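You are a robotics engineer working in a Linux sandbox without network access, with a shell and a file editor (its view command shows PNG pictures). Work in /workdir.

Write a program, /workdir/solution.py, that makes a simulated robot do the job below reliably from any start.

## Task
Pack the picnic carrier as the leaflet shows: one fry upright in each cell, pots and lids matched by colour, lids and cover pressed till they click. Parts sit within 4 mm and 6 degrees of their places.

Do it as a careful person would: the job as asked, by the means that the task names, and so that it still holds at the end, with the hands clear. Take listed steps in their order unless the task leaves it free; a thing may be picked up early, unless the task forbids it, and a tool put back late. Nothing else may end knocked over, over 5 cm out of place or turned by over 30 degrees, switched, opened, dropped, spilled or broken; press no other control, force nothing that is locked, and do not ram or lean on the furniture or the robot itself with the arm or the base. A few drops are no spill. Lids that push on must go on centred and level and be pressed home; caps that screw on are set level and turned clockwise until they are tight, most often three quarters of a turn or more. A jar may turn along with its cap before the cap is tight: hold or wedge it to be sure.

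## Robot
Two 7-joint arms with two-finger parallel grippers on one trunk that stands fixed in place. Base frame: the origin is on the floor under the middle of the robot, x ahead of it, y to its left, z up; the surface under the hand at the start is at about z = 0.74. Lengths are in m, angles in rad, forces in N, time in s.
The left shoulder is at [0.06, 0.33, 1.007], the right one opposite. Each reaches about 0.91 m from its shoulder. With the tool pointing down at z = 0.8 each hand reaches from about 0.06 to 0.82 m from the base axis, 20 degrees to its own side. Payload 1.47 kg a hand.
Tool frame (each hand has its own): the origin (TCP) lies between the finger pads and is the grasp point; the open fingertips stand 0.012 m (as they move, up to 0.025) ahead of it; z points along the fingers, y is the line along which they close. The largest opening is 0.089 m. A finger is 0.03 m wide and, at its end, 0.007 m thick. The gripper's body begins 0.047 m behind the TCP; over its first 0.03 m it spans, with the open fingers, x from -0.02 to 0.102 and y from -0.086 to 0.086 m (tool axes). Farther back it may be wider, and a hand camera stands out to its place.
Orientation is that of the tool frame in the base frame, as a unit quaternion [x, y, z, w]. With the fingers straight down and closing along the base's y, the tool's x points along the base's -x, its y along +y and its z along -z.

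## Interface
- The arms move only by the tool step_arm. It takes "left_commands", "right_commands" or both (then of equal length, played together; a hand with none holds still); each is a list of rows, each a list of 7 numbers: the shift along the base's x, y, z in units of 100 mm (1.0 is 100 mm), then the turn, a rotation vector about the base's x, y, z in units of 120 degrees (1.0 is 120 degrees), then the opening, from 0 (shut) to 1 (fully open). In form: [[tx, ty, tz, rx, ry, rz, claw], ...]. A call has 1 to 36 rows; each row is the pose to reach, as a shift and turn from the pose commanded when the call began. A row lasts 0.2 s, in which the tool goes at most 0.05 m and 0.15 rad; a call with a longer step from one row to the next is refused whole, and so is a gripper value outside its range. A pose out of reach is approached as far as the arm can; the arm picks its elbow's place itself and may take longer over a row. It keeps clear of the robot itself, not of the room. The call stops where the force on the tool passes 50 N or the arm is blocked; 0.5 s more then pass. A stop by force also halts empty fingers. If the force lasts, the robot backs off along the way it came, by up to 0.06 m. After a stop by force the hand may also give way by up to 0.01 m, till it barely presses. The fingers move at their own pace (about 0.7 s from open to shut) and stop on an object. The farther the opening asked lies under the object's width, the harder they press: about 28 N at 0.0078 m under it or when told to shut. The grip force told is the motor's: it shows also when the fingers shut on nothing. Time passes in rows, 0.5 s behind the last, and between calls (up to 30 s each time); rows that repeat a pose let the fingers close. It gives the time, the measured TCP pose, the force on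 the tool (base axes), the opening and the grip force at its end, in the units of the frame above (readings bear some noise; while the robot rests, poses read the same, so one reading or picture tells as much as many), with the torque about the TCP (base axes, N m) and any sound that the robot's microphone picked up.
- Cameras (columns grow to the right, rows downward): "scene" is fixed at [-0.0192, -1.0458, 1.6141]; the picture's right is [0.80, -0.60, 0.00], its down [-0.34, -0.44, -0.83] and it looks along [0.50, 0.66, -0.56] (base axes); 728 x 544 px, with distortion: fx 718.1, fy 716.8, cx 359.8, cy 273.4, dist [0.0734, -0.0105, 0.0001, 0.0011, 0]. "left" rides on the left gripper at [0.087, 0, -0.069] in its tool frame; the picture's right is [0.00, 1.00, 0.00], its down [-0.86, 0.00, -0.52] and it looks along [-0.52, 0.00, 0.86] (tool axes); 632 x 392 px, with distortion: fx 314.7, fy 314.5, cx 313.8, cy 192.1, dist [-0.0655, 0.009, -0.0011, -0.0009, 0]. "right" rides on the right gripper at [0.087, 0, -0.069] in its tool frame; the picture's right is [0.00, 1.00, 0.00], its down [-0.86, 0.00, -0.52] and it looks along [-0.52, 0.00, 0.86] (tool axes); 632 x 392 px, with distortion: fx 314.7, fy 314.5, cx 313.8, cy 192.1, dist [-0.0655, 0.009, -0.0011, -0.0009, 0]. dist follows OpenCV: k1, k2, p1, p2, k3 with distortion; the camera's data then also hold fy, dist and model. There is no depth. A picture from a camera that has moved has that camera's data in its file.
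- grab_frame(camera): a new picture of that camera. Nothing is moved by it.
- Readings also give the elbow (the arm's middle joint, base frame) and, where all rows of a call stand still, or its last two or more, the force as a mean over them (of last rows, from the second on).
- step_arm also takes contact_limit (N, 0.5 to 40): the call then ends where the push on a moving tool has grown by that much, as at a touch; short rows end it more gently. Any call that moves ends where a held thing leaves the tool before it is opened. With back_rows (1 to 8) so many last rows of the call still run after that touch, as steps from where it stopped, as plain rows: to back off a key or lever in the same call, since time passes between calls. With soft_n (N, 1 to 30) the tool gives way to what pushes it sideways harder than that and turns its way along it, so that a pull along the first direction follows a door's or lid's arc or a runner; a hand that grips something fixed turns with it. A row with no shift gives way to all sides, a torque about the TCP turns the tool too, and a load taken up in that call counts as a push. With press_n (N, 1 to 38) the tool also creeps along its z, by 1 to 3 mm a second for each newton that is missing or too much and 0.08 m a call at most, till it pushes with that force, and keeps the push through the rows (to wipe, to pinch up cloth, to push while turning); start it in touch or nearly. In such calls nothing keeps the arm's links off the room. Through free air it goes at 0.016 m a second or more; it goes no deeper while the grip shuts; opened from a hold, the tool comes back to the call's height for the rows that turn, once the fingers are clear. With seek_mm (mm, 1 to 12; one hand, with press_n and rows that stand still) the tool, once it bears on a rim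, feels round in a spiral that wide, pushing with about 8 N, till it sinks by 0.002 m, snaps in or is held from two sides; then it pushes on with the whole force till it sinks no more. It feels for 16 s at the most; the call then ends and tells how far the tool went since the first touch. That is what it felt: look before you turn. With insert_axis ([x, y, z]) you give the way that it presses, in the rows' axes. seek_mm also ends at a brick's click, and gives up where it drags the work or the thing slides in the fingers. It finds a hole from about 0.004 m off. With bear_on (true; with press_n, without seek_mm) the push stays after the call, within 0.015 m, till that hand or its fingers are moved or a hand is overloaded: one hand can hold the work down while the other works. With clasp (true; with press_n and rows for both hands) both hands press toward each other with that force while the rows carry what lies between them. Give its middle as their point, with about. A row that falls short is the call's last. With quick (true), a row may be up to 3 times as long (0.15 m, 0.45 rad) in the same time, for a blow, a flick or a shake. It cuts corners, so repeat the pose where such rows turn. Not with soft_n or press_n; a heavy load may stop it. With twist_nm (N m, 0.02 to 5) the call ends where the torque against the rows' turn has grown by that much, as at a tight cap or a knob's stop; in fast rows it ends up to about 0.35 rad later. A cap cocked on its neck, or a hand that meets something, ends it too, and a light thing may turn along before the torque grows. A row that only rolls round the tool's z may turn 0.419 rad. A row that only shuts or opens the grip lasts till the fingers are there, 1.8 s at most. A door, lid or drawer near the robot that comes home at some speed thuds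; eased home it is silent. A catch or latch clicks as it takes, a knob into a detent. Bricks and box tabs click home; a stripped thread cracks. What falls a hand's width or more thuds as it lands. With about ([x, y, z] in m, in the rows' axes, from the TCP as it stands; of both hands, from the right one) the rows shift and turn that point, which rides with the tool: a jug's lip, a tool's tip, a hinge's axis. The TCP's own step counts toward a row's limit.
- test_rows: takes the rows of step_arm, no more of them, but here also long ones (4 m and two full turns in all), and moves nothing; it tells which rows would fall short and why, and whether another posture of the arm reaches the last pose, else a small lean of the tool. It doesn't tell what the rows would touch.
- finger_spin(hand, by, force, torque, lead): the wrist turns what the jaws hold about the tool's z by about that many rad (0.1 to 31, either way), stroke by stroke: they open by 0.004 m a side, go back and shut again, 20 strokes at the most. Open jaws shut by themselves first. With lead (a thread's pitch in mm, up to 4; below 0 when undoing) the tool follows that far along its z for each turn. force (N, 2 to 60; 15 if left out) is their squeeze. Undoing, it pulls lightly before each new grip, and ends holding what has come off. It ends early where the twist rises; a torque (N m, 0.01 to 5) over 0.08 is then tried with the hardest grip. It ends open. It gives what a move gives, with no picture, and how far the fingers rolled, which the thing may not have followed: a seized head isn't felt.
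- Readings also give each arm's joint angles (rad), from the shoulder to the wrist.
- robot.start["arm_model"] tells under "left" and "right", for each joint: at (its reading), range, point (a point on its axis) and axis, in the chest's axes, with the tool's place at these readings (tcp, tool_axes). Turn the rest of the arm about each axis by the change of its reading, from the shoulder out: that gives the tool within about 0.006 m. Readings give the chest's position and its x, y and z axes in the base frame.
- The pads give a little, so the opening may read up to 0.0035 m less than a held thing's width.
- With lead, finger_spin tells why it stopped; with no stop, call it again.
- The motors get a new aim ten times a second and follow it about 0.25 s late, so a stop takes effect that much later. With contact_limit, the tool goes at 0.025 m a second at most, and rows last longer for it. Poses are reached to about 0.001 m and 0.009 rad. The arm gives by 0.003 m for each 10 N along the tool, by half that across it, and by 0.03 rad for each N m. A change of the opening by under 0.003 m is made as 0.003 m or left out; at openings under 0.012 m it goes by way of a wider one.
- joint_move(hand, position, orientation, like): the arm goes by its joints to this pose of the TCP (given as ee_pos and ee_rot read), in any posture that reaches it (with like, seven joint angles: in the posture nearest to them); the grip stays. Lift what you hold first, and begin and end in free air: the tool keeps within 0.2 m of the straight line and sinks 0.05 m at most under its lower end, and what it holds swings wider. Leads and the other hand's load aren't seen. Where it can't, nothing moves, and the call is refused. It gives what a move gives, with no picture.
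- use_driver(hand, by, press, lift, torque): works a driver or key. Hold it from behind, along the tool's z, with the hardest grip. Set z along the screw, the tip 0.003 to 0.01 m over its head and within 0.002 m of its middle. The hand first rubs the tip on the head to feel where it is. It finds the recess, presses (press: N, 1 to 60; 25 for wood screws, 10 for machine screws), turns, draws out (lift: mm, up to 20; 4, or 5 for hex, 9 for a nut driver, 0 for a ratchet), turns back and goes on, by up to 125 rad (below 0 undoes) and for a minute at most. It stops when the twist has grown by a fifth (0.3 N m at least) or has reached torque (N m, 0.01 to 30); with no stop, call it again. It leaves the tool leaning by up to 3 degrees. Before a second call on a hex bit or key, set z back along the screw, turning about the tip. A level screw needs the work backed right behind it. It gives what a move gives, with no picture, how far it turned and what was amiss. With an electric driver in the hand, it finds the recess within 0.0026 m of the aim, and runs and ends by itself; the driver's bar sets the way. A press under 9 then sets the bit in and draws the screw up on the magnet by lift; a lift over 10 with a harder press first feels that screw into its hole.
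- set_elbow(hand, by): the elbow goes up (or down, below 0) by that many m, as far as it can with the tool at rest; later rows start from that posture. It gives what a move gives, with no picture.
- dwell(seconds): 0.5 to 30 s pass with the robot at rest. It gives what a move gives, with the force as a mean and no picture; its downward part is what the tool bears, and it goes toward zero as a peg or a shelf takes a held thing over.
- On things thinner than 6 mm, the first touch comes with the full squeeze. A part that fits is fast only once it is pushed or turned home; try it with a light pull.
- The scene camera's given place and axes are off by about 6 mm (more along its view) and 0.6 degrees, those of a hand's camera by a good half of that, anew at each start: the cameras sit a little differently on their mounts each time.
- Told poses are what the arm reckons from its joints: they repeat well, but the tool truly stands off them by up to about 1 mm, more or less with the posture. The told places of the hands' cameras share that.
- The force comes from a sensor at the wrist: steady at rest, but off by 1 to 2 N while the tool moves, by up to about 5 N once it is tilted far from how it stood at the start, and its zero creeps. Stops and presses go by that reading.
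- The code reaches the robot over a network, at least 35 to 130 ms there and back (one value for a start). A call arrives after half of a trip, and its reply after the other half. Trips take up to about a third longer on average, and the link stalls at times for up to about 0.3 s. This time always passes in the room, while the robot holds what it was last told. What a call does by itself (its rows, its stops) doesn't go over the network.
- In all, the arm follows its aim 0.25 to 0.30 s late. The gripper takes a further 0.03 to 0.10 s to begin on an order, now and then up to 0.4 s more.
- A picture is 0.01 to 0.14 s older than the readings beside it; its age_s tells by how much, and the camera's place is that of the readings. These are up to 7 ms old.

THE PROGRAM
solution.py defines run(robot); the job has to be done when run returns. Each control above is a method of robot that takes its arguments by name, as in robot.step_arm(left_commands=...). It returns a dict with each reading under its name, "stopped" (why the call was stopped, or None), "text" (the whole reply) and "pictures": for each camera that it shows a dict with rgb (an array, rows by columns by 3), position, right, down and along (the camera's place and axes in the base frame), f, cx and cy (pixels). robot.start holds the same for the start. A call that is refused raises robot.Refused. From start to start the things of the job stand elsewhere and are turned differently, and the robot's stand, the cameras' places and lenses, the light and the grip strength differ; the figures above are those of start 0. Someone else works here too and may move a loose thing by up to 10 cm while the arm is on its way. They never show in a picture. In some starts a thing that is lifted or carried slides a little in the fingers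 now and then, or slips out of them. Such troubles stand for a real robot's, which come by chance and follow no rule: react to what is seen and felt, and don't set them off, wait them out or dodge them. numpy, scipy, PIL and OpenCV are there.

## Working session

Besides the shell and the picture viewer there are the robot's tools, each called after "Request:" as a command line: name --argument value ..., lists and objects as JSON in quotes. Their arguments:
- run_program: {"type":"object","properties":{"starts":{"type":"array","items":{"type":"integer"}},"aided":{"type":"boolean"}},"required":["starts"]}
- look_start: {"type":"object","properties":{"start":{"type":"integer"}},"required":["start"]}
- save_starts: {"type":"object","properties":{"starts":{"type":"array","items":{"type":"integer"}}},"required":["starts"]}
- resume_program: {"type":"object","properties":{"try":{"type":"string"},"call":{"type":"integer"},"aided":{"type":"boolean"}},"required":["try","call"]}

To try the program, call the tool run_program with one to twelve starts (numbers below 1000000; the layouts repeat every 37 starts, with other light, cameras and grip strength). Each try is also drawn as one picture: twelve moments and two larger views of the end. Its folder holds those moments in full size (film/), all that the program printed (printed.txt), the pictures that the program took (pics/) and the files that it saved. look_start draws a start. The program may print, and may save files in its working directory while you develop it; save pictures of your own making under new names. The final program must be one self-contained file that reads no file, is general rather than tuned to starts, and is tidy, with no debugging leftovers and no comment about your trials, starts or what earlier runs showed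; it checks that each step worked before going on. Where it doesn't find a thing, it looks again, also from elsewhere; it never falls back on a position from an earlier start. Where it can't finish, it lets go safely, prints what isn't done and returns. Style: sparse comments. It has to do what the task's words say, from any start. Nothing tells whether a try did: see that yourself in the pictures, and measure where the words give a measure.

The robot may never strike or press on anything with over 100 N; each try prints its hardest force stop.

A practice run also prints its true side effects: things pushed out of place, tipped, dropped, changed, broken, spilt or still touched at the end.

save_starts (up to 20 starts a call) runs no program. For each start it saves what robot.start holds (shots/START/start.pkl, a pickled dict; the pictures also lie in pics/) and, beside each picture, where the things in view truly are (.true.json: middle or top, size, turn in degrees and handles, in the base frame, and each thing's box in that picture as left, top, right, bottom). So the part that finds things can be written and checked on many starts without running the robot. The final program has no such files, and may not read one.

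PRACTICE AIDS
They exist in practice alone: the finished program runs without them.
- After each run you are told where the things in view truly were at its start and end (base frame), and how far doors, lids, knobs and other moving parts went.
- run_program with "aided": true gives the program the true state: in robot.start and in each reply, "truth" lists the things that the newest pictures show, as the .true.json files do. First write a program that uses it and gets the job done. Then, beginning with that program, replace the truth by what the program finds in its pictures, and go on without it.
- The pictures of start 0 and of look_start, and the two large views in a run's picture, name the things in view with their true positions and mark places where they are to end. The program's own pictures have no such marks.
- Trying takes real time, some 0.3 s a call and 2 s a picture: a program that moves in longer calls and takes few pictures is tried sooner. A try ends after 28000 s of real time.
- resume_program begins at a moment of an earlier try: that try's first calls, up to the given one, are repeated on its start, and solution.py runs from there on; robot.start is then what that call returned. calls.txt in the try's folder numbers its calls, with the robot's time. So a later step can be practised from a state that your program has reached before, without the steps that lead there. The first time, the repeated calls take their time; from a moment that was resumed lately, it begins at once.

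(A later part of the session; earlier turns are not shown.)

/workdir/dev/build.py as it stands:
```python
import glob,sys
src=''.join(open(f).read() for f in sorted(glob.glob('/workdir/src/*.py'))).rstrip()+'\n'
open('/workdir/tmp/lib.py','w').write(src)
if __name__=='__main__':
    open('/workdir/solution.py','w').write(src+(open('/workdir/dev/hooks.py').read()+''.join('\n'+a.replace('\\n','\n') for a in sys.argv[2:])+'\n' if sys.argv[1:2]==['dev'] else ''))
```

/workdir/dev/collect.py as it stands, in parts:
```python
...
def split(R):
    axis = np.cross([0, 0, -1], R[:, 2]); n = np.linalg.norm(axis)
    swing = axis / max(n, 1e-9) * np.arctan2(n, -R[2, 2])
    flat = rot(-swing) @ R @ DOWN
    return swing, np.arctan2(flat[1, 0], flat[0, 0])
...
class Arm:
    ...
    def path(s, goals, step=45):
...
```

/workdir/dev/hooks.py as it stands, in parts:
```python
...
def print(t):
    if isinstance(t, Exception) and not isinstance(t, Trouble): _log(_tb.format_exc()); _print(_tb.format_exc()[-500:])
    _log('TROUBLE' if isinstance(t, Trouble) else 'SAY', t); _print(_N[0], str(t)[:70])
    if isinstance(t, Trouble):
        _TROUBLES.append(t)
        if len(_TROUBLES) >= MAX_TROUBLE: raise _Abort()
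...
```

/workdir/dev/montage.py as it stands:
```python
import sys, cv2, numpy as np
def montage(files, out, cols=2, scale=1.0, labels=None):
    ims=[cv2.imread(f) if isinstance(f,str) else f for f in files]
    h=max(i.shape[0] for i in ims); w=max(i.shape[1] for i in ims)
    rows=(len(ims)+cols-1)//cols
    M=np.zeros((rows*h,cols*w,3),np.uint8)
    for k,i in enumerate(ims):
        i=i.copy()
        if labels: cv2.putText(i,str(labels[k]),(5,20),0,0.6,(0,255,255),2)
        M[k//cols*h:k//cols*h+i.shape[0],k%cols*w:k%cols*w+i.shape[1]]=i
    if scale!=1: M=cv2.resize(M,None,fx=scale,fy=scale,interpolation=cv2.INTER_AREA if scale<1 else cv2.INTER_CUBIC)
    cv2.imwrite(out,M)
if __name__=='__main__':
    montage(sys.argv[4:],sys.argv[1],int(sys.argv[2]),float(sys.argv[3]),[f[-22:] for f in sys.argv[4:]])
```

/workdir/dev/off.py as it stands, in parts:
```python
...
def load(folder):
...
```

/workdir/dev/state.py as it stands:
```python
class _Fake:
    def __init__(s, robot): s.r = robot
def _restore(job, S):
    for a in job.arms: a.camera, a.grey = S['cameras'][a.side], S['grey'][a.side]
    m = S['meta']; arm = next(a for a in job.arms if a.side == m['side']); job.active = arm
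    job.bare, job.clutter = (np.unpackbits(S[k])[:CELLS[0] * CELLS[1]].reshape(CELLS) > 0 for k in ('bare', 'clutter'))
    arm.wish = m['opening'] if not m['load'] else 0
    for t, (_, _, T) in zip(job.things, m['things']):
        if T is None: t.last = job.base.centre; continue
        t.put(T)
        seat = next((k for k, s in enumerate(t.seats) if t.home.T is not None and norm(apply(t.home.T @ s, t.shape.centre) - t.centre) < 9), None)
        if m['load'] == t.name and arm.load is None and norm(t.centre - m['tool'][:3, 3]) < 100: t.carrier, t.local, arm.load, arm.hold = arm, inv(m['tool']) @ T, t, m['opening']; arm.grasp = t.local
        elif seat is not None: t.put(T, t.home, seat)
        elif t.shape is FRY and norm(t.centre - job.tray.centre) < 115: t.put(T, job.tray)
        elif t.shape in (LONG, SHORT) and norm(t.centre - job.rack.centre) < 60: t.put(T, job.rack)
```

Request:
run_program --starts '[38,39,42,43,44,45,46,47]' --aided true

```text
start 38: the program ran to its end; ended at 1166 s after 610 calls; force stops 0; side effects: none; picture: runs/037_start38/film.png
truly, at the start (base frame, m): carrier base middle [0.533, -0.048, 0.754], turned -98.0 degrees; mayonnaise pot middle [0.424, -0.294, 0.761], turned -79.0 degrees; mustard pot middle [0.567, -0.208, 0.761], turned -85.0 degrees; ice pack middle [0.362, 0.225, 0.771], turned -64.0 degrees; parmesan shaker middle [0.38, -0.14, 0.773], turned 112.0 degrees; fry holder middle [0.37, 0.042, 0.765], turned -118.0 degrees; long divider middle [0.555, 0.118, 0.771], turned -89.0 degrees; short divider middle [0.515, 0.117, 0.771], turned -89.0 degrees; short divider middle [0.475, 0.117, 0.771], turned -89.0 degrees; zucchini fry middle [0.562, 0.343, 0.762], turned -77.0 degrees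; zucchini fry middle [0.569, 0.302, 0.762], turned -84.0 degrees; zucchini fry middle [0.577, 0.253, 0.762], turned -78.0 degrees; zucchini fry middle [0.667, 0.364, 0.762], turned -82.0 degrees; zucchini fry middle [0.676, 0.315, 0.762], turned -76.0 degrees; zucchini fry middle [0.683, 0.272, 0.762], turned -80.0 degrees; purple pot lid middle [0.461, -0.191, 0.746], turned -95.0 degrees
truly, at the end (base frame, m): carrier base middle [0.54, -0.049, 0.754], turned -98.0 degrees; mayonnaise pot middle [0.583, 0.0, 0.767], turned -56.0 degrees; horseradish pot middle [0.576, -0.054, 0.767], turned -76.0 degrees; mustard pot middle [0.569, -0.109, 0.767], turned -82.0 degrees; ice pack middle [0.53, -0.101, 0.777], turned -98.0 degrees; parmesan shaker middle [0.493, -0.097, 0.779], turned 120.0 degrees; fry holder middle [0.517, -0.017, 0.771], turned -98.0 degrees; long divider middle [0.517, -0.017, 0.775], turned -97.0 degrees; short divider middle [0.519, -0.001, 0.775], turned -8.0 degrees; short divider middle [0.515, -0.033, 0.775], turned -8.0 degrees; zucchini fry middle [0.533, -0.016, 0.788], turned -98.0 degrees; zucchini fry middle [0.5, -0.014, 0.788], turned 81.0 degrees; zucchini fry middle [0.505, 0.02, 0.788], turned -7.0 degrees; zucchini fry middle [0.497, -0.048, 0.788], turned 172.0 degrees; zucchini fry middle [0.529, -0.052, 0.788], turned -8.0 degrees; zucchini fry middle [0.538, 0.014, 0.788], turned -7.0 degrees
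121 the yellow pot left the fingers
146 the white lid left the fingers
411 the fry left the fingers
610 the carrier is packed

start 39: the program ran to its end; ended at 1274 s after 658 calls; force stops 0; side effects: none; picture: runs/037_start39/film.png
truly, at the start (base frame, m): carrier base middle [0.658, -0.049, 0.754], turned -92.0 degrees; mayonnaise pot middle [0.558, -0.229, 0.761], turned -69.0 degrees; horseradish pot middle [0.633, -0.357, 0.761], turned 52.0 degrees; mustard pot middle [0.793, -0.079, 0.761], turned 96.0 degrees; ice pack middle [0.476, 0.244, 0.771], turned -135.0 degrees; parmesan shaker middle [0.788, -0.015, 0.773], turned -127.0 degrees; fry holder middle [0.51, 0.095, 0.765], turned 122.0 degrees; long divider middle [0.691, 0.142, 0.771], turned -90.0 degrees; short divider middle [0.651, 0.142, 0.771], turned -90.0 degrees; short divider middle [0.611, 0.142, 0.771], turned -90.0 degrees; zucchini fry middle [0.622, 0.388, 0.762], turned -100.0 degrees; zucchini fry middle [0.613, 0.348, 0.762], turned -107.0 degrees; zucchini fry middle [0.602, 0.299, 0.762], turned -101.0 degrees; zucchini fry middle [0.728, 0.367, 0.762], turned -105.0 degrees; zucchini fry middle [0.717, 0.318, 0.762], turned -99.0 degrees; zucchini fry middle [0.707, 0.276, 0.762], turned -103.0 degrees
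truly, at the end (base frame, m): carrier base middle [0.665, -0.046, 0.754], turned -92.0 degrees; mayonnaise pot middle [0.704, 0.007, 0.767], turned -107.0 degrees; horseradish pot middle [0.702, -0.048, 0.767], turned 80.0 degrees; mustard pot middle [0.7, -0.103, 0.767], turned 93.0 degrees; ice pack middle [0.659, -0.1, 0.777], turned 88.0 degrees; parmesan shaker middle [0.622, -0.098, 0.779], turned -130.0 degrees; fry holder middle [0.639, -0.016, 0.771], turned 88.0 degrees; long divider middle [0.639, -0.017, 0.775], turned -92.0 degrees; short divider middle [0.639, -0.033, 0.775], turned 178.0 degrees; short divider middle [0.64, 0.0, 0.775], turned -2.0 degrees; zucchini fry middle [0.657, 0.018, 0.788], turned -92.0 degrees; zucchini fry middle [0.623, -0.013, 0.788], turned -92.0 degrees; zucchini fry middle [0.656, -0.017, 0.788], turned -2.0 degrees; zucchini fry middle [0.619, -0.047, 0.788], turned 88.0 degrees; zucchini fry middle [0.624, 0.017, 0.788], turned -2.0 degrees; zucchini fry middle [0.654, -0.05, 0.788], turned -2.0 degrees
80 the white pot left the fingers
143 the yellow pot left the fingers
322 the long divider left the fingers
381 the short divider left the fingers
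479 the fry left the fingers
658 the carrier is packed

start 42: the program ran to its end; ended at 1326 s after 671 calls; force stops 0; side effects: none; picture: runs/037_start42/film.png
truly, at the start (base frame, m): carrier base middle [0.523, 0.013, 0.754], turned 19.0 degrees; mayonnaise pot middle [0.646, -0.154, 0.761], turned -72.0 degrees; horseradish pot middle [0.557, -0.277, 0.761], turned -35.0 degrees; mustard pot middle [0.58, -0.172, 0.761], turned -94.0 degrees; ice pack middle [0.459, 0.31, 0.771], turned 1.0 degrees; parmesan shaker middle [0.671, 0.012, 0.773], turned -22.0 degrees; fry holder middle [0.456, 0.178, 0.765], turned -94.0 degrees; long divider middle [0.648, 0.201, 0.771], turned -92.0 degrees; short divider middle [0.608, 0.202, 0.771], turned -92.0 degrees; short divider middle [0.568, 0.204, 0.771], turned -92.0 degrees; zucchini fry middle [0.643, 0.41, 0.762], turned -94.0 degrees; zucchini fry middle [0.638, 0.369, 0.762], turned -101.0 degrees; zucchini fry middle [0.632, 0.319, 0.762], turned -95.0 degrees; zucchini fry middle [0.751, 0.399, 0.762], turned -99.0 degrees; zucchini fry middle [0.744, 0.349, 0.762], turned -93.0 degrees; zucchini fry middle [0.739, 0.306, 0.762], turned -97.0 degrees
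truly, at the end (base frame, m): carrier base middle [0.529, 0.019, 0.754], turned 19.0 degrees; mayonnaise pot middle [0.465, 0.037, 0.767], turned -54.0 degrees; horseradish pot middle [0.517, 0.054, 0.767], turned -16.0 degrees; mustard pot middle [0.57, 0.072, 0.767], turned -76.0 degrees; ice pack middle [0.581, 0.033, 0.777], turned 19.0 degrees; parmesan shaker middle [0.594, -0.002, 0.779], turned -18.0 degrees; fry holder middle [0.511, -0.017, 0.771], turned -161.0 degrees; long divider middle [0.512, -0.017, 0.775], turned 19.0 degrees; short divider middle [0.527, -0.012, 0.775], turned -71.0 degrees; short divider middle [0.496, -0.023, 0.775], turned -71.0 degrees; zucchini fry middle [0.483, -0.044, 0.788], turned 108.0 degrees; zucchini fry middle [0.537, 0.009, 0.788], turned -72.0 degrees; zucchini fry middle [0.505, 0.0, 0.788], turned 109.0 degrees; zucchini fry middle [0.545, -0.022, 0.788], turned -72.0 degrees; zucchini fry middle [0.515, -0.033, 0.788], turned -71.0 degrees; zucchini fry middle [0.473, -0.011, 0.788], turned -161.0 degrees
138 the grip on the white lid missed
319 the short divider left the fingers
440 the fry left the fingers
651 the cover left the fingers
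671 the carrier is packed

start 43: the program ran to its end; ended at 1956 s after 934 calls; force stops 0; side effects: none; picture: runs/037_start43/film.png
truly, at the start (base frame, m): carrier base middle [0.635, -0.004, 0.754], turned -9.0 degrees; mayonnaise pot middle [0.512, -0.293, 0.761], turned -147.0 degrees; horseradish pot middle [0.593, -0.262, 0.761], turned 162.0 degrees; mustard pot middle [0.72, -0.138, 0.761], turned -88.0 degrees; ice pack middle [0.445, 0.277, 0.771], turned -112.0 degrees; parmesan shaker middle [0.492, -0.021, 0.773], turned 41.0 degrees; fry holder middle [0.451, 0.136, 0.765], turned -149.0 degrees; long divider middle [0.737, 0.162, 0.771], turned -87.0 degrees; short divider middle [0.697, 0.16, 0.771], turned -87.0 degrees; short divider middle [0.657, 0.158, 0.771], turned -87.0 degrees; zucchini fry middle [0.605, 0.443, 0.762], turned -88.0 degrees; zucchini fry middle [0.604, 0.402, 0.762], turned -95.0 degrees; zucchini fry middle [0.604, 0.352, 0.762], turned -89.0 degrees; zucchini fry middle [0.713, 0.445, 0.762], turned -93.0 degrees; zucchini fry middle [0.712, 0.395, 0.762], turned -87.0 degrees; zucchini fry middle [0.712, 0.352, 0.762], turned -91.0 degrees
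truly, at the end (base frame, m): carrier base middle [0.64, -0.003, 0.754], turned -10.0 degrees; horseradish pot middle [0.646, 0.033, 0.767], turned -148.0 degrees; mustard pot middle [0.701, 0.024, 0.767], turned -22.0 degrees; ice pack middle [0.693, -0.015, 0.777], turned 170.0 degrees; parmesan shaker middle [0.687, -0.052, 0.779], turned 32.0 degrees; fry holder middle [0.606, -0.025, 0.771], turned 171.0 degrees; long divider middle [0.606, -0.025, 0.775], turned -9.0 degrees; short divider middle [0.623, -0.027, 0.775], turned -99.0 degrees; short divider middle [0.59, -0.022, 0.775], turned -99.0 degrees; zucchini fry middle [0.576, -0.005, 0.788], turned -9.0 degrees; zucchini fry middle [0.602, -0.04, 0.788], turned -100.0 degrees; zucchini fry middle [0.609, -0.009, 0.788], turned 171.0 degrees; zucchini fry middle [0.642, -0.014, 0.788], turned -9.0 degrees; zucchini fry middle [0.571, -0.037, 0.788], turned -8.0 degrees; zucchini fry middle [0.635, -0.045, 0.788], turned -8.0 degrees; white pot lid middle [0.591, 0.042, 0.786], turned 4.0 degrees
81 the white pot left the fingers
127 the yellow pot left the fingers
159 the grip on the yellow pot missed
219 no grip on the yellow pot
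292 the yellow lid left the fingers
369 the ice pack left the fingers
513 the fry left the fingers
638 the left arm did not get there. 
699 the fry left the fingers
783 the fry left the fingers
895 the cover left the fingers
934 the carrier is packed

start 44: the program ran to its end; ended at 1781 s after 913 calls; force stops 0; side effects: none; picture: runs/037_start44/film.png
truly, at the start (base frame, m): carrier base middle [0.698, -0.093, 0.754], turned -85.0 degrees; mayonnaise pot middle [0.761, -0.34, 0.761], turned -102.0 degrees; horseradish pot middle [0.645, -0.376, 0.761], turned -102.0 degrees; mustard pot middle [0.665, -0.239, 0.761], turned -139.0 degrees; ice pack middle [0.627, 0.048, 0.771], turned -2.0 degrees; parmesan shaker middle [0.573, -0.174, 0.773], turned -28.0 degrees; fry holder middle [0.545, -0.052, 0.765], turned -102.0 degrees; long divider middle [0.825, 0.096, 0.771], turned -100.0 degrees; short divider middle [0.786, 0.103, 0.771], turned -100.0 degrees; short divider middle [0.746, 0.11, 0.771], turned -100.0 degrees; zucchini fry middle [0.605, 0.298, 0.762], turned -82.0 degrees; zucchini fry middle [0.609, 0.257, 0.762], turned -89.0 degrees; zucchini fry middle [0.613, 0.207, 0.762], turned -83.0 degrees; zucchini fry middle [0.712, 0.311, 0.762], turned -87.0 degrees; zucchini fry middle [0.717, 0.261, 0.762], turned -81.0 degrees; zucchini fry middle [0.72, 0.218, 0.762], turned -85.0 degrees
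truly, at the end (base frame, m): carrier base middle [0.653, -0.041, 0.754], turned -84.0 degrees; mustard pot middle [0.696, -0.092, 0.767], turned -132.0 degrees; ice pack middle [0.656, -0.095, 0.777], turned -84.0 degrees; parmesan shaker middle [0.618, -0.098, 0.779], turned -22.0 degrees; fry holder middle [0.623, -0.014, 0.771], turned 97.0 degrees; long divider middle [0.623, -0.014, 0.775], turned 97.0 degrees; short divider middle [0.621, 0.002, 0.775], turned 7.0 degrees; short divider middle [0.625, -0.03, 0.775], turned 6.0 degrees; zucchini fry middle [0.64, -0.013, 0.788], turned -172.0 degrees; zucchini fry middle [0.604, 0.017, 0.788], turned -174.0 degrees; zucchini fry middle [0.61, -0.05, 0.788], turned -174.0 degrees; zucchini fry middle [0.606, -0.015, 0.788], turned -85.0 degrees; zucchini fry middle [0.642, -0.044, 0.788], turned 7.0 degrees; zucchini fry middle [0.635, 0.021, 0.788], turned 7.0 degrees; white pot lid middle [0.683, 0.017, 0.786], turned -46.0 degrees; purple pot lid middle [0.69, -0.038, 0.786], turned -39.0 degrees
99 the purple pot left the fingers
177 the white lid left the fingers
219 the grip on the purple lid missed
324 the holder left the fingers
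346 the holder left the fingers
411 the long divider left the fingers
485 the short divider is not where it was
542 the fry left the fingers
570 the fry is not where it was
746 the fry left the fingers
765 no grip on the fry
913 the carrier is packed

start 45: the program ran to its end; ended at 2043 s after 972 calls; force stops 0; side effects: none; picture: runs/037_start45/film.png
truly, at the start (base frame, m): carrier base middle [0.605, 0.095, 0.754], turned 12.0 degrees; mayonnaise pot middle [0.656, -0.077, 0.761], turned -120.0 degrees; horseradish pot middle [0.499, -0.123, 0.761], turned -136.0 degrees; mustard pot middle [0.584, -0.075, 0.761], turned 90.0 degrees; ice pack middle [0.439, 0.444, 0.771], turned 168.0 degrees; parmesan shaker middle [0.717, -0.148, 0.773], turned -142.0 degrees; fry holder middle [0.471, 0.293, 0.765], turned 12.0 degrees; long divider middle [0.668, 0.283, 0.771], turned -108.0 degrees; short divider middle [0.63, 0.295, 0.771], turned -108.0 degrees; short divider middle [0.591, 0.307, 0.771], turned -108.0 degrees; zucchini fry middle [0.596, 0.51, 0.762], turned -79.0 degrees; zucchini fry middle [0.602, 0.469, 0.762], turned -86.0 degrees; zucchini fry middle [0.609, 0.42, 0.762], turned -80.0 degrees; zucchini fry middle [0.702, 0.529, 0.762], turned -84.0 degrees; zucchini fry middle [0.709, 0.48, 0.762], turned -78.0 degrees; zucchini fry middle [0.716, 0.437, 0.762], turned -82.0 degrees
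truly, at the end (base frame, m): carrier base middle [0.61, 0.096, 0.754], turned 12.0 degrees; mayonnaise pot middle [0.548, 0.12, 0.767], turned -107.0 degrees; horseradish pot middle [0.602, 0.132, 0.767], turned -111.0 degrees; mustard pot middle [0.656, 0.144, 0.767], turned 116.0 degrees; ice pack middle [0.663, 0.104, 0.777], turned 12.0 degrees; parmesan shaker middle [0.672, 0.066, 0.779], turned -125.0 degrees; fry holder middle [0.586, 0.062, 0.771], turned 12.0 degrees; long divider middle [0.587, 0.061, 0.775], turned -168.0 degrees; short divider middle [0.603, 0.065, 0.775], turned -78.0 degrees; short divider middle [0.57, 0.058, 0.775], turned -78.0 degrees; zucchini fry middle [0.584, 0.078, 0.788], turned -168.0 degrees; zucchini fry middle [0.59, 0.045, 0.788], turned 102.0 degrees; zucchini fry middle [0.556, 0.039, 0.788], turned 101.0 degrees; zucchini fry middle [0.621, 0.054, 0.788], turned 12.0 degrees; zucchini fry middle [0.551, 0.074, 0.788], turned -78.0 degrees; zucchini fry middle [0.615, 0.085, 0.788], turned 13.0 degrees
103 the purple pot left the fingers
150 the yellow pot left the fingers
178 the white lid left the fingers
194 no grip on the white lid
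241 the white lid is not where it was
370 the shaker left the fingers
447 the long divider left the fingers
505 the short divider left the fingers
536 the fry left the fingers
616 the fry left the fingers
633 no grip on the fry
795 the fry left the fingers
934 the cover left the fingers
972 the carrier is packed

start 46: the program ran to its end; ended at 1773 s after 850 calls; force stops 0; side effects: none; picture: runs/037_start46/film.png
truly, at the start (base frame, m): carrier base middle [0.637, -0.02, 0.754], turned -130.0 degrees; mayonnaise pot middle [0.592, -0.2, 0.761], turned -114.0 degrees; horseradish pot middle [0.62, -0.42, 0.761], turned 105.0 degrees; mustard pot middle [0.692, -0.215, 0.761], turned 52.0 degrees; ice pack middle [0.468, 0.221, 0.771], turned -111.0 degrees; parmesan shaker middle [0.763, -0.226, 0.773], turned 15.0 degrees; fry holder middle [0.573, 0.195, 0.765], turned -94.0 degrees; long divider middle [0.748, 0.164, 0.771], turned -85.0 degrees; short divider middle [0.709, 0.16, 0.771], turned -85.0 degrees; short divider middle [0.669, 0.157, 0.771], turned -85.0 degrees; zucchini fry middle [0.591, 0.436, 0.762], turned -105.0 degrees; zucchini fry middle [0.579, 0.397, 0.762], turned -112.0 degrees; zucchini fry middle [0.563, 0.349, 0.762], turned -106.0 degrees; zucchini fry middle [0.695, 0.407, 0.762], turned -110.0 degrees; zucchini fry middle [0.68, 0.359, 0.762], turned -104.0 degrees; zucchini fry middle [0.667, 0.318, 0.762], turned -108.0 degrees
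truly, at the end (base frame, m): carrier base middle [0.589, -0.135, 0.754], turned -106.0 degrees; mayonnaise pot middle [0.64, -0.092, 0.767], turned -115.0 degrees; horseradish pot middle [0.624, -0.146, 0.767], turned -74.0 degrees; mustard pot middle [0.61, -0.198, 0.767], turned -174.0 degrees; ice pack middle [0.572, -0.186, 0.777], turned -106.0 degrees; parmesan shaker middle [0.536, -0.175, 0.779], turned 26.0 degrees; fry holder middle [0.571, -0.099, 0.771], turned 74.0 degrees; long divider middle [0.571, -0.098, 0.775], turned -106.0 degrees; short divider middle [0.575, -0.083, 0.775], turned -15.0 degrees; short divider middle [0.566, -0.115, 0.775], turned 165.0 degrees; zucchini fry middle [0.588, -0.103, 0.788], turned -104.0 degrees; zucchini fry middle [0.563, -0.063, 0.788], turned 164.0 degrees; zucchini fry middle [0.555, -0.094, 0.788], turned -106.0 degrees; zucchini fry middle [0.546, -0.124, 0.788], turned -17.0 degrees; zucchini fry middle [0.577, -0.134, 0.788], turned 164.0 degrees; zucchini fry middle [0.596, -0.071, 0.788], turned -15.0 degrees
98 the purple pot left the fingers
146 the yellow pot left the fingers
257 the right arm did not get there. 
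259 the shaker left the fingers
325 the ice pack left the fingers
383 the holder left the fingers
500 the short divider left the fingers
550 the fry left the fingers
619 the fry left the fingers
692 the fry left the fingers
789 the cover left the fingers
813 the grip on the cover missed
850 the carrier is packed

start 47: the program ran to its end; ended at 1100 s after 600 calls; force stops 0; side effects: none; picture: runs/037_start47/film.png
truly, at the start (base frame, m): carrier base middle [0.651, 0.013, 0.754], turned -98.0 degrees; mayonnaise pot middle [0.554, -0.227, 0.761], turned -84.0 degrees; horseradish pot middle [0.576, -0.345, 0.761], turned -99.0 degrees; mustard pot middle [0.635, -0.144, 0.761], turned -83.0 degrees; ice pack middle [0.529, 0.34, 0.771], turned -11.0 degrees; parmesan shaker middle [0.792, -0.014, 0.773], turned -151.0 degrees; fry holder middle [0.569, 0.211, 0.765], turned -102.0 degrees; long divider middle [0.747, 0.218, 0.771], turned -70.0 degrees; short divider middle [0.71, 0.205, 0.771], turned -70.0 degrees; short divider middle [0.672, 0.191, 0.771], turned -70.0 degrees; zucchini fry middle [0.685, 0.424, 0.762], turned -78.0 degrees; zucchini fry middle [0.692, 0.383, 0.762], turned -85.0 degrees; zucchini fry middle [0.699, 0.333, 0.762], turned -79.0 degrees; zucchini fry middle [0.792, 0.443, 0.762], turned -83.0 degrees; zucchini fry middle [0.799, 0.393, 0.762], turned -77.0 degrees; zucchini fry middle [0.805, 0.351, 0.762], turned -81.0 degrees
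truly, at the end (base frame, m): carrier base middle [0.656, 0.013, 0.754], turned -98.0 degrees; mayonnaise pot middle [0.7, 0.063, 0.767], turned -137.0 degrees; horseradish pot middle [0.693, 0.009, 0.767], turned -64.0 degrees; mustard pot middle [0.684, -0.047, 0.767], turned -79.0 degrees; ice pack middle [0.646, -0.04, 0.777], turned 82.0 degrees; parmesan shaker middle [0.609, -0.033, 0.779], turned -144.0 degrees; fry holder middle [0.634, 0.046, 0.771], turned 82.0 degrees; long divider middle [0.634, 0.045, 0.775], turned -98.0 degrees; short divider middle [0.637, 0.062, 0.775], turned -8.0 degrees; short divider middle [0.632, 0.029, 0.775], turned -8.0 degrees; zucchini fry middle [0.652, 0.043, 0.788], turned 172.0 degrees; zucchini fry middle [0.654, 0.078, 0.788], turned -8.0 degrees; zucchini fry middle [0.612, 0.015, 0.788], turned 172.0 degrees; zucchini fry middle [0.621, 0.081, 0.788], turned -8.0 degrees; zucchini fry middle [0.616, 0.05, 0.788], turned 171.0 degrees; zucchini fry middle [0.644, 0.013, 0.788], turned -7.0 degrees
124 the yellow pot left the fingers
202 the yellow lid left the fingers
368 the fry left the fingers
600 the carrier is packed
```

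```bash
cd /workdir && grep -B7 -A6 "did not get there" runs/037_start43/log.txt | cut -c1-230; echo; grep -B7 -A6 "did not get there" runs/037_start46/log.txt | cut -c1-230; grep -E "search BASE|DRAWN|SURVEY" runs/037_start46/log.txt | cut -c1-120
```

```text
[634 1303s]    descend short -0.1 1.7s
[635 1305s]     step l 2 [556.3 438.8 778.8] F [-0.5, 0.1, 0.1] w 0.02 q [-0.   0.3 -0.2  2.5  2.8  0.7 -2.9] 
[635 1305s]   took w 20.0 q [-0.   0.3 -0.2  2.5  2.8  0.7 -2.9] 16.7s
[636 1307s]     step l 5 [556.5 439.2 794.5] F [-1.0, 0.1, -0.3] w 0.02 q [-0.   0.3 -0.2  2.5  2.8  0.7 -2.9] 
[636 1307s]    placing 4.5 lean -30 bear 112 slack 152 seat 4 drop 8 0.1s
[637 1312s]     step l 22 [575.3  33.  917.5] F [-0.9, 0.4, -0.2] w 0.02 q [ 0.1  1.2  1.   0.7  2.7 -1.3 -1.2] 
[638 1313s]     step l 4 [576.1  27.8 918.7] F [-0.8, 1.0, -0.3] w 0.02 q [ 0.2  1.2  1.   0.4  2.6 -1.4 -1.2]  left hand out of reach, approached as far as the arm can: row 1 (row 1: the arm is stretched; short by 0.013 m and 0.0
[638 1313s] TROUBLE the left arm did not get there. 
[639 1315s]     step l 5 [574.   28.4 934.6] F [-0.8, 0.7, -0.3] w 0.02 q [ 0.2  1.2  1.1  0.4  2.6 -1.5 -1.2]  left hand out of reach, approached as far as the arm can: row 3 (row 3: joint 6 at its end (1 is at the shoulder); sho
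[640 1322s]     step l 22 [ 351.3  367.6 1049.8] F [-0.9, 0.4, -0.3] w 0.02 q [-1.5  0.8  2.1  2.   2.5 -1.6 -2.3] 
[641 1324s]     step l 5 [ 330.4  400.6 1060. ] F [-1.0, 0.2, -0.4] w 0.02 q [-1.6  0.8  2.1  2.   2.5 -1.6 -2.5] 
[642 1329s]   joint_move l 0 [ 595.5  467.2 1239.9] F [-1.0, -0.2, -0.2] w 0.02 q [ 0.6 -0.4 -0.6  2.3  0.8 -0.5 -0.9] 
[643 1330s]   joint_move l 0 [ 591.2  470.1 1265.8] F [-0.8, -0.1, -0.2] w 0.02 q [ 0.4 -0.3 -0.4  2.3  0.6 -0.5 -0.7] 
[644 1332s]   joint_move l 0 [ 591.4  467.6 1267.6] F [-0.5, 0.8, -0.2] w 0.02 q [ 0.  -0.3 -0.2  2.4  0.3 -0.4 -0.3] 

[256 481s]     grip SHAKER q 0.05 d [-0.9  0.1 -0.6] r [0.  0.3 0. ] 
[256 481s]     grip SHAKER q 0.06 d [-11.   -0.1  -4.6] r [-0.  -5.9 -0. ] 
[256 481s]     refit BASE q 0.67 d [ 3.9 -3.8 -0. ] r [-0.  -0.   1.3] err [ 0.  0. -0.]
[256 481s]    placing 0.3 lean 15 bear 3 slack 182 seat 0 drop 0 0.0s
[256 481s]   insert False 36.4s
[256 481s]    placing 0.3 lean 15 bear 1 slack 273 seat None drop 0.0 0.0s
[257 487s]     step r 12 [ 566.1 -203.8  831.7] F [0.6, 6.8, 24.7] w 0.0328 q [ 0.2  0.2  0.   2.3  0.   0.3 -0.1] 
[257 487s] TROUBLE the right arm did not get there. 
[258 489s]     step r 5 [ 566.2 -203.9  853.9] F [-0.1, 0.0, -0.8] w 0.0323 q [ 0.2  0.2  0.   2.3  0.   0.4 -0.1] 
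[258 489s]    placing 0.3 lean 15 bear 3 slack 182 seat 0 drop 0 0.2s
[259 493s]     step r 12 [601.8 -65.9 841.9] F [-0.1, 0.0, -0.2] w 0.0 q [ 0.4  0.4  0.1  1.9 -0.1  0.5 -0. ] stopped in row 10 (right hand): the held thing left the tool; the commanded pose is now th
[259 493s] TROUBLE the shaker left the fingers
[260 494s]     step r 5 [601.5 -66.3 866.8] F [-0.3, 0.0, -0.5] w 0.0 q [ 0.4  0.4  0.1  1.9 -0.   0.6 -0. ] 
[260 494s] RECOVER shaker
[31 40s]    search BASE 8 4 q 0.81 (638.9 -19.7 740.0 yaw -129.6 tilt 0.0)
[66 143s] SURVEY base (636.9 -20.1 740.0 yaw -129.8 tilt 0.0) missing [] 142.6s
[270 515s]    search BASE 3 4 q 0.79 (629.3 -175.8 740.0 yaw -106.6 tilt 0.0)
[435 904s] DRAWN base (586.8 -136.5 740.0 yaw -105.9 tilt 0.0) 21.7s
```

```bash
cd /workdir && sed -n '/PACK shaker/,/TROUBLE/p' runs/037_start46/log.txt | cut -c1-190 | head -70; python dev/rl.py 037_start46 3 420 236:a 241:a 256:a
```

```text
[228 432s] PACK shaker (763.8 -226.1 739.9 yaw -0.1 tilt 0.0)
[228 433s]   plan right cost 2.8 w 34 pick[0.3 lean 15 bear -9 slack 75 open 49] place[0.3 lean 15 bear -10 slack 188 open 43 seat 0 drop 0] 1.0s
[230 436s]     step r 13 [ 745.5 -226.6  865.9] F [-0.1, -0.1, -0.4] w 0.0489 q [ 0.2  0.7 -0.1  1.4  0.   0.8  0.2] 
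[232 438s]     refit SHAKER q 0.85 d [ 0.4 -0.6 -0. ] r [0. 0. 0.] err [ 1.1 -0.6 -0. ]
[232 438s]     refit SHAKER q 0.85 d [ 0. -0. -0.] r [-0.  0.  0.] err [ 1.1 -0.6 -0. ]
[232 439s]   plan right cost 2.8 w 34 pick[0.3 lean 15 bear -8 slack 75 open 49] place[0.3 lean 15 bear -10 slack 188 open 43 seat 0 drop 0] 0.6s
[234 440s]     step r 5 [ 762.  -226.3  844.5] F [-0.2, -0.2, -0.2] w 0.0489 q [ 0.2  0.8 -0.1  1.4  0.   0.8  0.1] 
[235 442s]     step r 14 [ 762.6 -227.   801.8] F [-0.1, 0.0, -0.1] w 0.0489 q [ 0.2  0.8 -0.1  1.4  0.   0.7  0.1] 
[235 442s]    descend short 0.2 1.7s
[236 443s]     step r 2 [ 762.7 -226.9  802. ] F [0.0, 0.1, -0.1] w 0.034 q [ 0.2  0.8 -0.1  1.4  0.   0.7  0.1] 
[236 443s]   took w 34.0 q [ 0.2  0.8 -0.1  1.4  0.   0.7  0.1] 11.2s
[237 445s]     step r 5 [ 762.1 -227.   817.6] F [-0.1, -0.1, -0.9] w 0.0336 q [ 0.2  0.8 -0.1  1.4  0.   0.7  0.1] 
[237 445s]    placing 0.3 lean 15 bear -10 slack 188 seat 0 drop 0 0.1s
[237 445s] INJECT shaker row 15
[238 450s]     step r 18 [578.1 -31.8 843.3] F [-0.9, 1.6, 2.4] w 0.0433 q [ 0.5  0.4  0.   2.  -0.1  0.5  0.3] 
[239 452s]     step r 2 [578.8 -32.3 843.5] F [-0.8, 1.0, 2.3] w 0.0332 q [ 0.5  0.4  0.   2.  -0.1  0.5  0.3] 
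[241 453s]     grip SHAKER q 0.06 d [-0.9  0.  -0.7] r [0.  0.5 0. ] 
[241 453s]     grip SHAKER q 0.21 d [-2.7  0.2 10.5] r [  0.1 -15.4   0. ] err [ 2.8 -5.4 -9.2]
[241 454s]     refit BASE q 0.68 d [ 3.9 -3.6  0. ] r [-0.  -0.   1.8] err [0.4 0.2 0. ]
[241 454s]    placing 0.3 lean 15 bear -7 slack 187 seat 0 drop 0 0.0s
[242 456s]     step r 5 [581.7 -38.2 843.3] F [-1.1, 1.3, 4.5] w 0.0332 q [ 0.5  0.4  0.   2.  -0.1  0.5  0.2] 
[244 459s]     grip SHAKER q 0.07 d [-0.4  0.  -0.3] r [0.  0.4 0. ] 
[244 459s]     grip SHAKER q 0.19 d [-4.8 -0.  16.2] r [ -0.  -10.5  -0. ] err [ 0.9 -5.5 -4.2]
[244 459s]     refit BASE q 0.68 d [ 2.9 -4.4  0. ] r [-0.  -0.   1.6] err [ 0.3 -0.2  0. ]
[244 459s]    placing 0.3 lean 15 bear -5 slack 187 seat 0 drop 0 0.0s
[245 462s]     step r 5 [585.5 -44.9 843.3] F [-1.1, 1.2, 3.5] w 0.0332 q [ 0.5  0.4  0.   2.  -0.1  0.5  0.2] 
[247 464s]     grip SHAKER q 0.07 d [-0.4  0.  -0.3] r [-0.   0.1 -0. ] 
[247 464s]     grip SHAKER q 0.18 d [-5.7 -0.1  0.8] r [ -0.  -20.3  -0. ] 
[247 464s]     refit BASE q 0.66 d [ 3.3 -4.3 -0. ] r [-0.  -0.   1.8] err [ 0.6 -0.5 -0. ]
[247 464s]    placing 0.3 lean 15 bear -2 slack 187 seat 0 drop 0 0.0s
[248 467s]     step r 5 [589.5 -49.9 843.2] F [-2.1, 2.3, 6.3] w 0.0332 q [ 0.4  0.4  0.1  1.9 -0.1  0.5  0.1] 
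[250 469s]     grip SHAKER q 0.06 d [-0.4  0.  -0.4] r [0.  0.5 0. ] 
[250 469s]     grip SHAKER q 0.05 d [-13.1  -0.1  -2. ] r [ 0.  -5.4  0. ] 
[250 470s]     refit BASE q 0.67 d [ 3.8 -3.4  0. ] r [-0.  -0.   1.2] err [0.4 0.1 0. ]
[250 470s]    placing 0.3 lean 15 bear -1 slack 185 seat 0 drop 0 0.0s
[251 473s]     step r 5 [593.8 -54.4 843.3] F [-2.3, 1.7, 6.5] w 0.0332 q [ 0.4  0.4  0.1  1.9 -0.1  0.5  0. ] 
[253 475s]     grip SHAKER q 0.05 d [-0.8  0.2 -0.6] r [0.  0.1 0. ] 
[253 475s]     grip SHAKER q 0.06 d [-11.3  -0.1  -4.1] r [ 0.  -6.2  0. ] 
[253 475s]     refit BASE q 0.67 d [ 3.7 -3.2 -0. ] r [-0.  -0.   1.1] err [ 0.1 -0.2 -0. ]
[253 475s]    placing 0.3 lean 15 bear 1 slack 184 seat 0 drop 0 0.1s
[254 478s]     step r 5 [597.7 -59.5 843.3] F [-2.2, 1.3, 6.6] w 0.0332 q [ 0.4  0.4  0.1  1.9 -0.   0.5  0. ] 
[256 481s]     grip SHAKER q 0.05 d [-0.9  0.1 -0.6] r [0.  0.3 0. ] 
[256 481s]     grip SHAKER q 0.06 d [-11.   -0.1  -4.6] r [-0.  -5.9 -0. ] 
[256 481s]     refit BASE q 0.67 d [ 3.9 -3.8 -0. ] r [-0.  -0.   1.3] err [ 0.  0. -0.]
[256 481s]    placing 0.3 lean 15 bear 3 slack 182 seat 0 drop 0 0.0s
[256 481s]   insert False 36.4s
[256 481s]    placing 0.3 lean 15 bear 1 slack 273 seat None drop 0.0 0.0s
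[257 487s]     step r 12 [ 566.1 -203.8  831.7] F [0.6, 6.8, 24.7] w 0.0328 q [ 0.2  0.2  0.   2.3  0.   0.3 -0.1] 
[257 487s] TROUBLE the right arm did not get there. 
```

View /workdir/tmp/o.png

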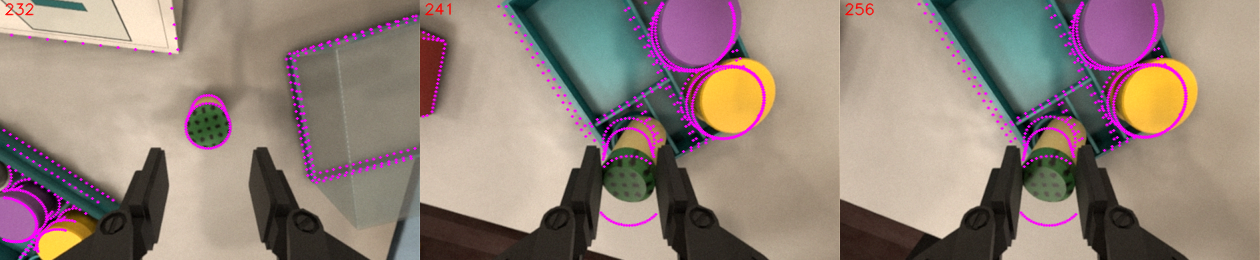

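```bash
cd /workdir && cat > tmp/g1.py <<'E'
import glob,pickle,collections,numpy as np,sys,os
S=collections.defaultdict(list)
for r in sorted(g for p in sys.argv[1].split(',') for g in glob.glob('/workdir/runs/%s*'%p)):
    if not os.path.exists(r+'/dev.pkl'): continue
    best={}
    for f in pickle.load(open(r+'/dev.pkl','rb'))['fits']:
        if f['who']=='grip': best.setdefault((f['n'],f['shape']),[]).append(f['q'])
    for (n,s),q in best.items(): S[s].append((round(float(max(q)),2),round(float(q[0]),2),r[14:17]+'_'+r.split('start')[1],n))
for s,v in S.items(): v.sort(); print(s,len(v),'med %.2f'%v[len(v)//2][0],' '.join('%.2f/%.2f@%s:%d'%x for x in v[:6]))
print('slides'); 
for s,v in S.items(): print(s,' '.join('%.2f/%.2f@%s:%d'%x for x in v if x[0]>max(x[1]+.22,.45))[:300])
E
python tmp/g1.py 022,023,030,035,036
```

```text
whitepot 55 med 0.78 0.46/0.44@036_250:81 0.47/0.38@030_152:82 0.55/0.55@030_160:81 0.62/0.62@023_29:81 0.65/0.65@036_234:81 0.66/0.66@022_125:81
purplepot 108 med 0.81 0.69/0.69@030_160:102 0.70/0.10@023_29:99 0.70/0.66@035_210:129 0.71/0.67@035_210:126 0.71/0.71@036_256:97 0.71/0.71@036_256:100
yellowpot 108 med 0.83 0.69/0.69@030_160:123 0.70/0.70@030_160:120 0.72/0.72@035_210:150 0.75/0.75@023_30:119 0.75/0.75@023_30:122 0.75/0.75@035_210:147
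whitelid 54 med 0.69 0.49/0.42@030_181:145 0.50/0.49@036_240:145 0.50/0.50@030_152:144 0.56/0.53@030_166:145 0.56/0.55@022_126:145 0.57/0.57@030_151:137
purplelid 53 med 0.77 0.67/0.64@022_130:166 0.69/0.69@023_21:163 0.71/0.71@022_125:165 0.71/0.71@022_126:170 0.71/0.71@023_32:180 0.71/0.71@030_148:200
yellowlid 55 med 0.74 0.51/0.30@030_152:188 0.58/0.41@030_148:223 0.62/0.62@035_210:212 0.63/0.58@022_121:196 0.64/0.19@022_121:192 0.64/0.64@030_151:195
SHAKER 53 med 0.84 0.72/0.72@022_122:208 0.77/0.77@023_24:231 0.77/0.77@023_31:205 0.77/0.77@036_226:230 0.78/0.78@022_121:218 0.78/0.78@023_21:207
ICE 106 med 0.79 0.59/0.59@022_130:231 0.61/0.60@035_212:256 0.61/0.61@022_122:229 0.61/0.61@035_201:230 0.64/0.61@022_126:238 0.64/0.64@030_184:245
HOLDER 106 med 0.86 0.76/0.76@035_210:276 0.77/0.77@030_152:253 0.77/0.77@030_152:256 0.77/0.77@035_210:273 0.78/0.78@035_206:291 0.80/0.80@035_206:294
LONG 52 med 0.83 0.71/0.71@030_184:288 0.73/0.73@030_153:272 0.74/0.74@022_131:275 0.75/0.75@030_149:280 0.76/0.76@023_31:271 0.76/0.76@030_155:296
SHORT 105 med 0.78 0.70/0.70@023_35:319 0.70/0.70@030_166:341 0.70/0.70@035_198:323 0.70/0.70@036_226:363 0.70/0.70@036_253:296 0.71/0.70@023_29:318
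FRY 571 med 0.61 0.19/0.19@035_209:691 0.29/0.29@022_113:561 0.30/0.30@036_243:469 0.31/0.31@030_149:405 0.32/0.32@023_35:407 0.33/0.33@035_198:484
COVER 103 med 0.71 0.51/0.44@030_181:748 0.52/0.48@030_181:744 0.60/0.58@023_35:524 0.62/0.57@030_166:579 0.63/0.60@030_152:575 0.63/0.63@035_211:515
slides
whitepot 0.70/0.33@023_21:81
purplepot 0.70/0.10@023_29:99 0.75/0.17@030_148:99 0.75/0.38@022_130:101 0.80/0.13@022_113:113 0.85/0.58@030_181:96
yellowpot 
whitelid 0.69/0.36@036_254:193 0.82/0.58@022_113:156
purplelid 0.87/0.15@022_113:182
yellowlid 0.64/0.19@022_121:192 0.74/0.32@036_254:237 0.80/0.52@035_212:212
SHAKER 
ICE 0.86/0.25@036_243:226 0.92/0.44@035_193:243
HOLDER 0.81/0.53@035_193:265 0.85/0.48@022_130:249 0.87/0.54@036_252:251 0.90/0.42@035_217:256
LONG 
SHORT 0.86/0.62@022_130:307
FRY 
COVER 0.75/0.33@036_250:576 0.76/0.45@023_23:618 0.76/0.50@035_207:548
```

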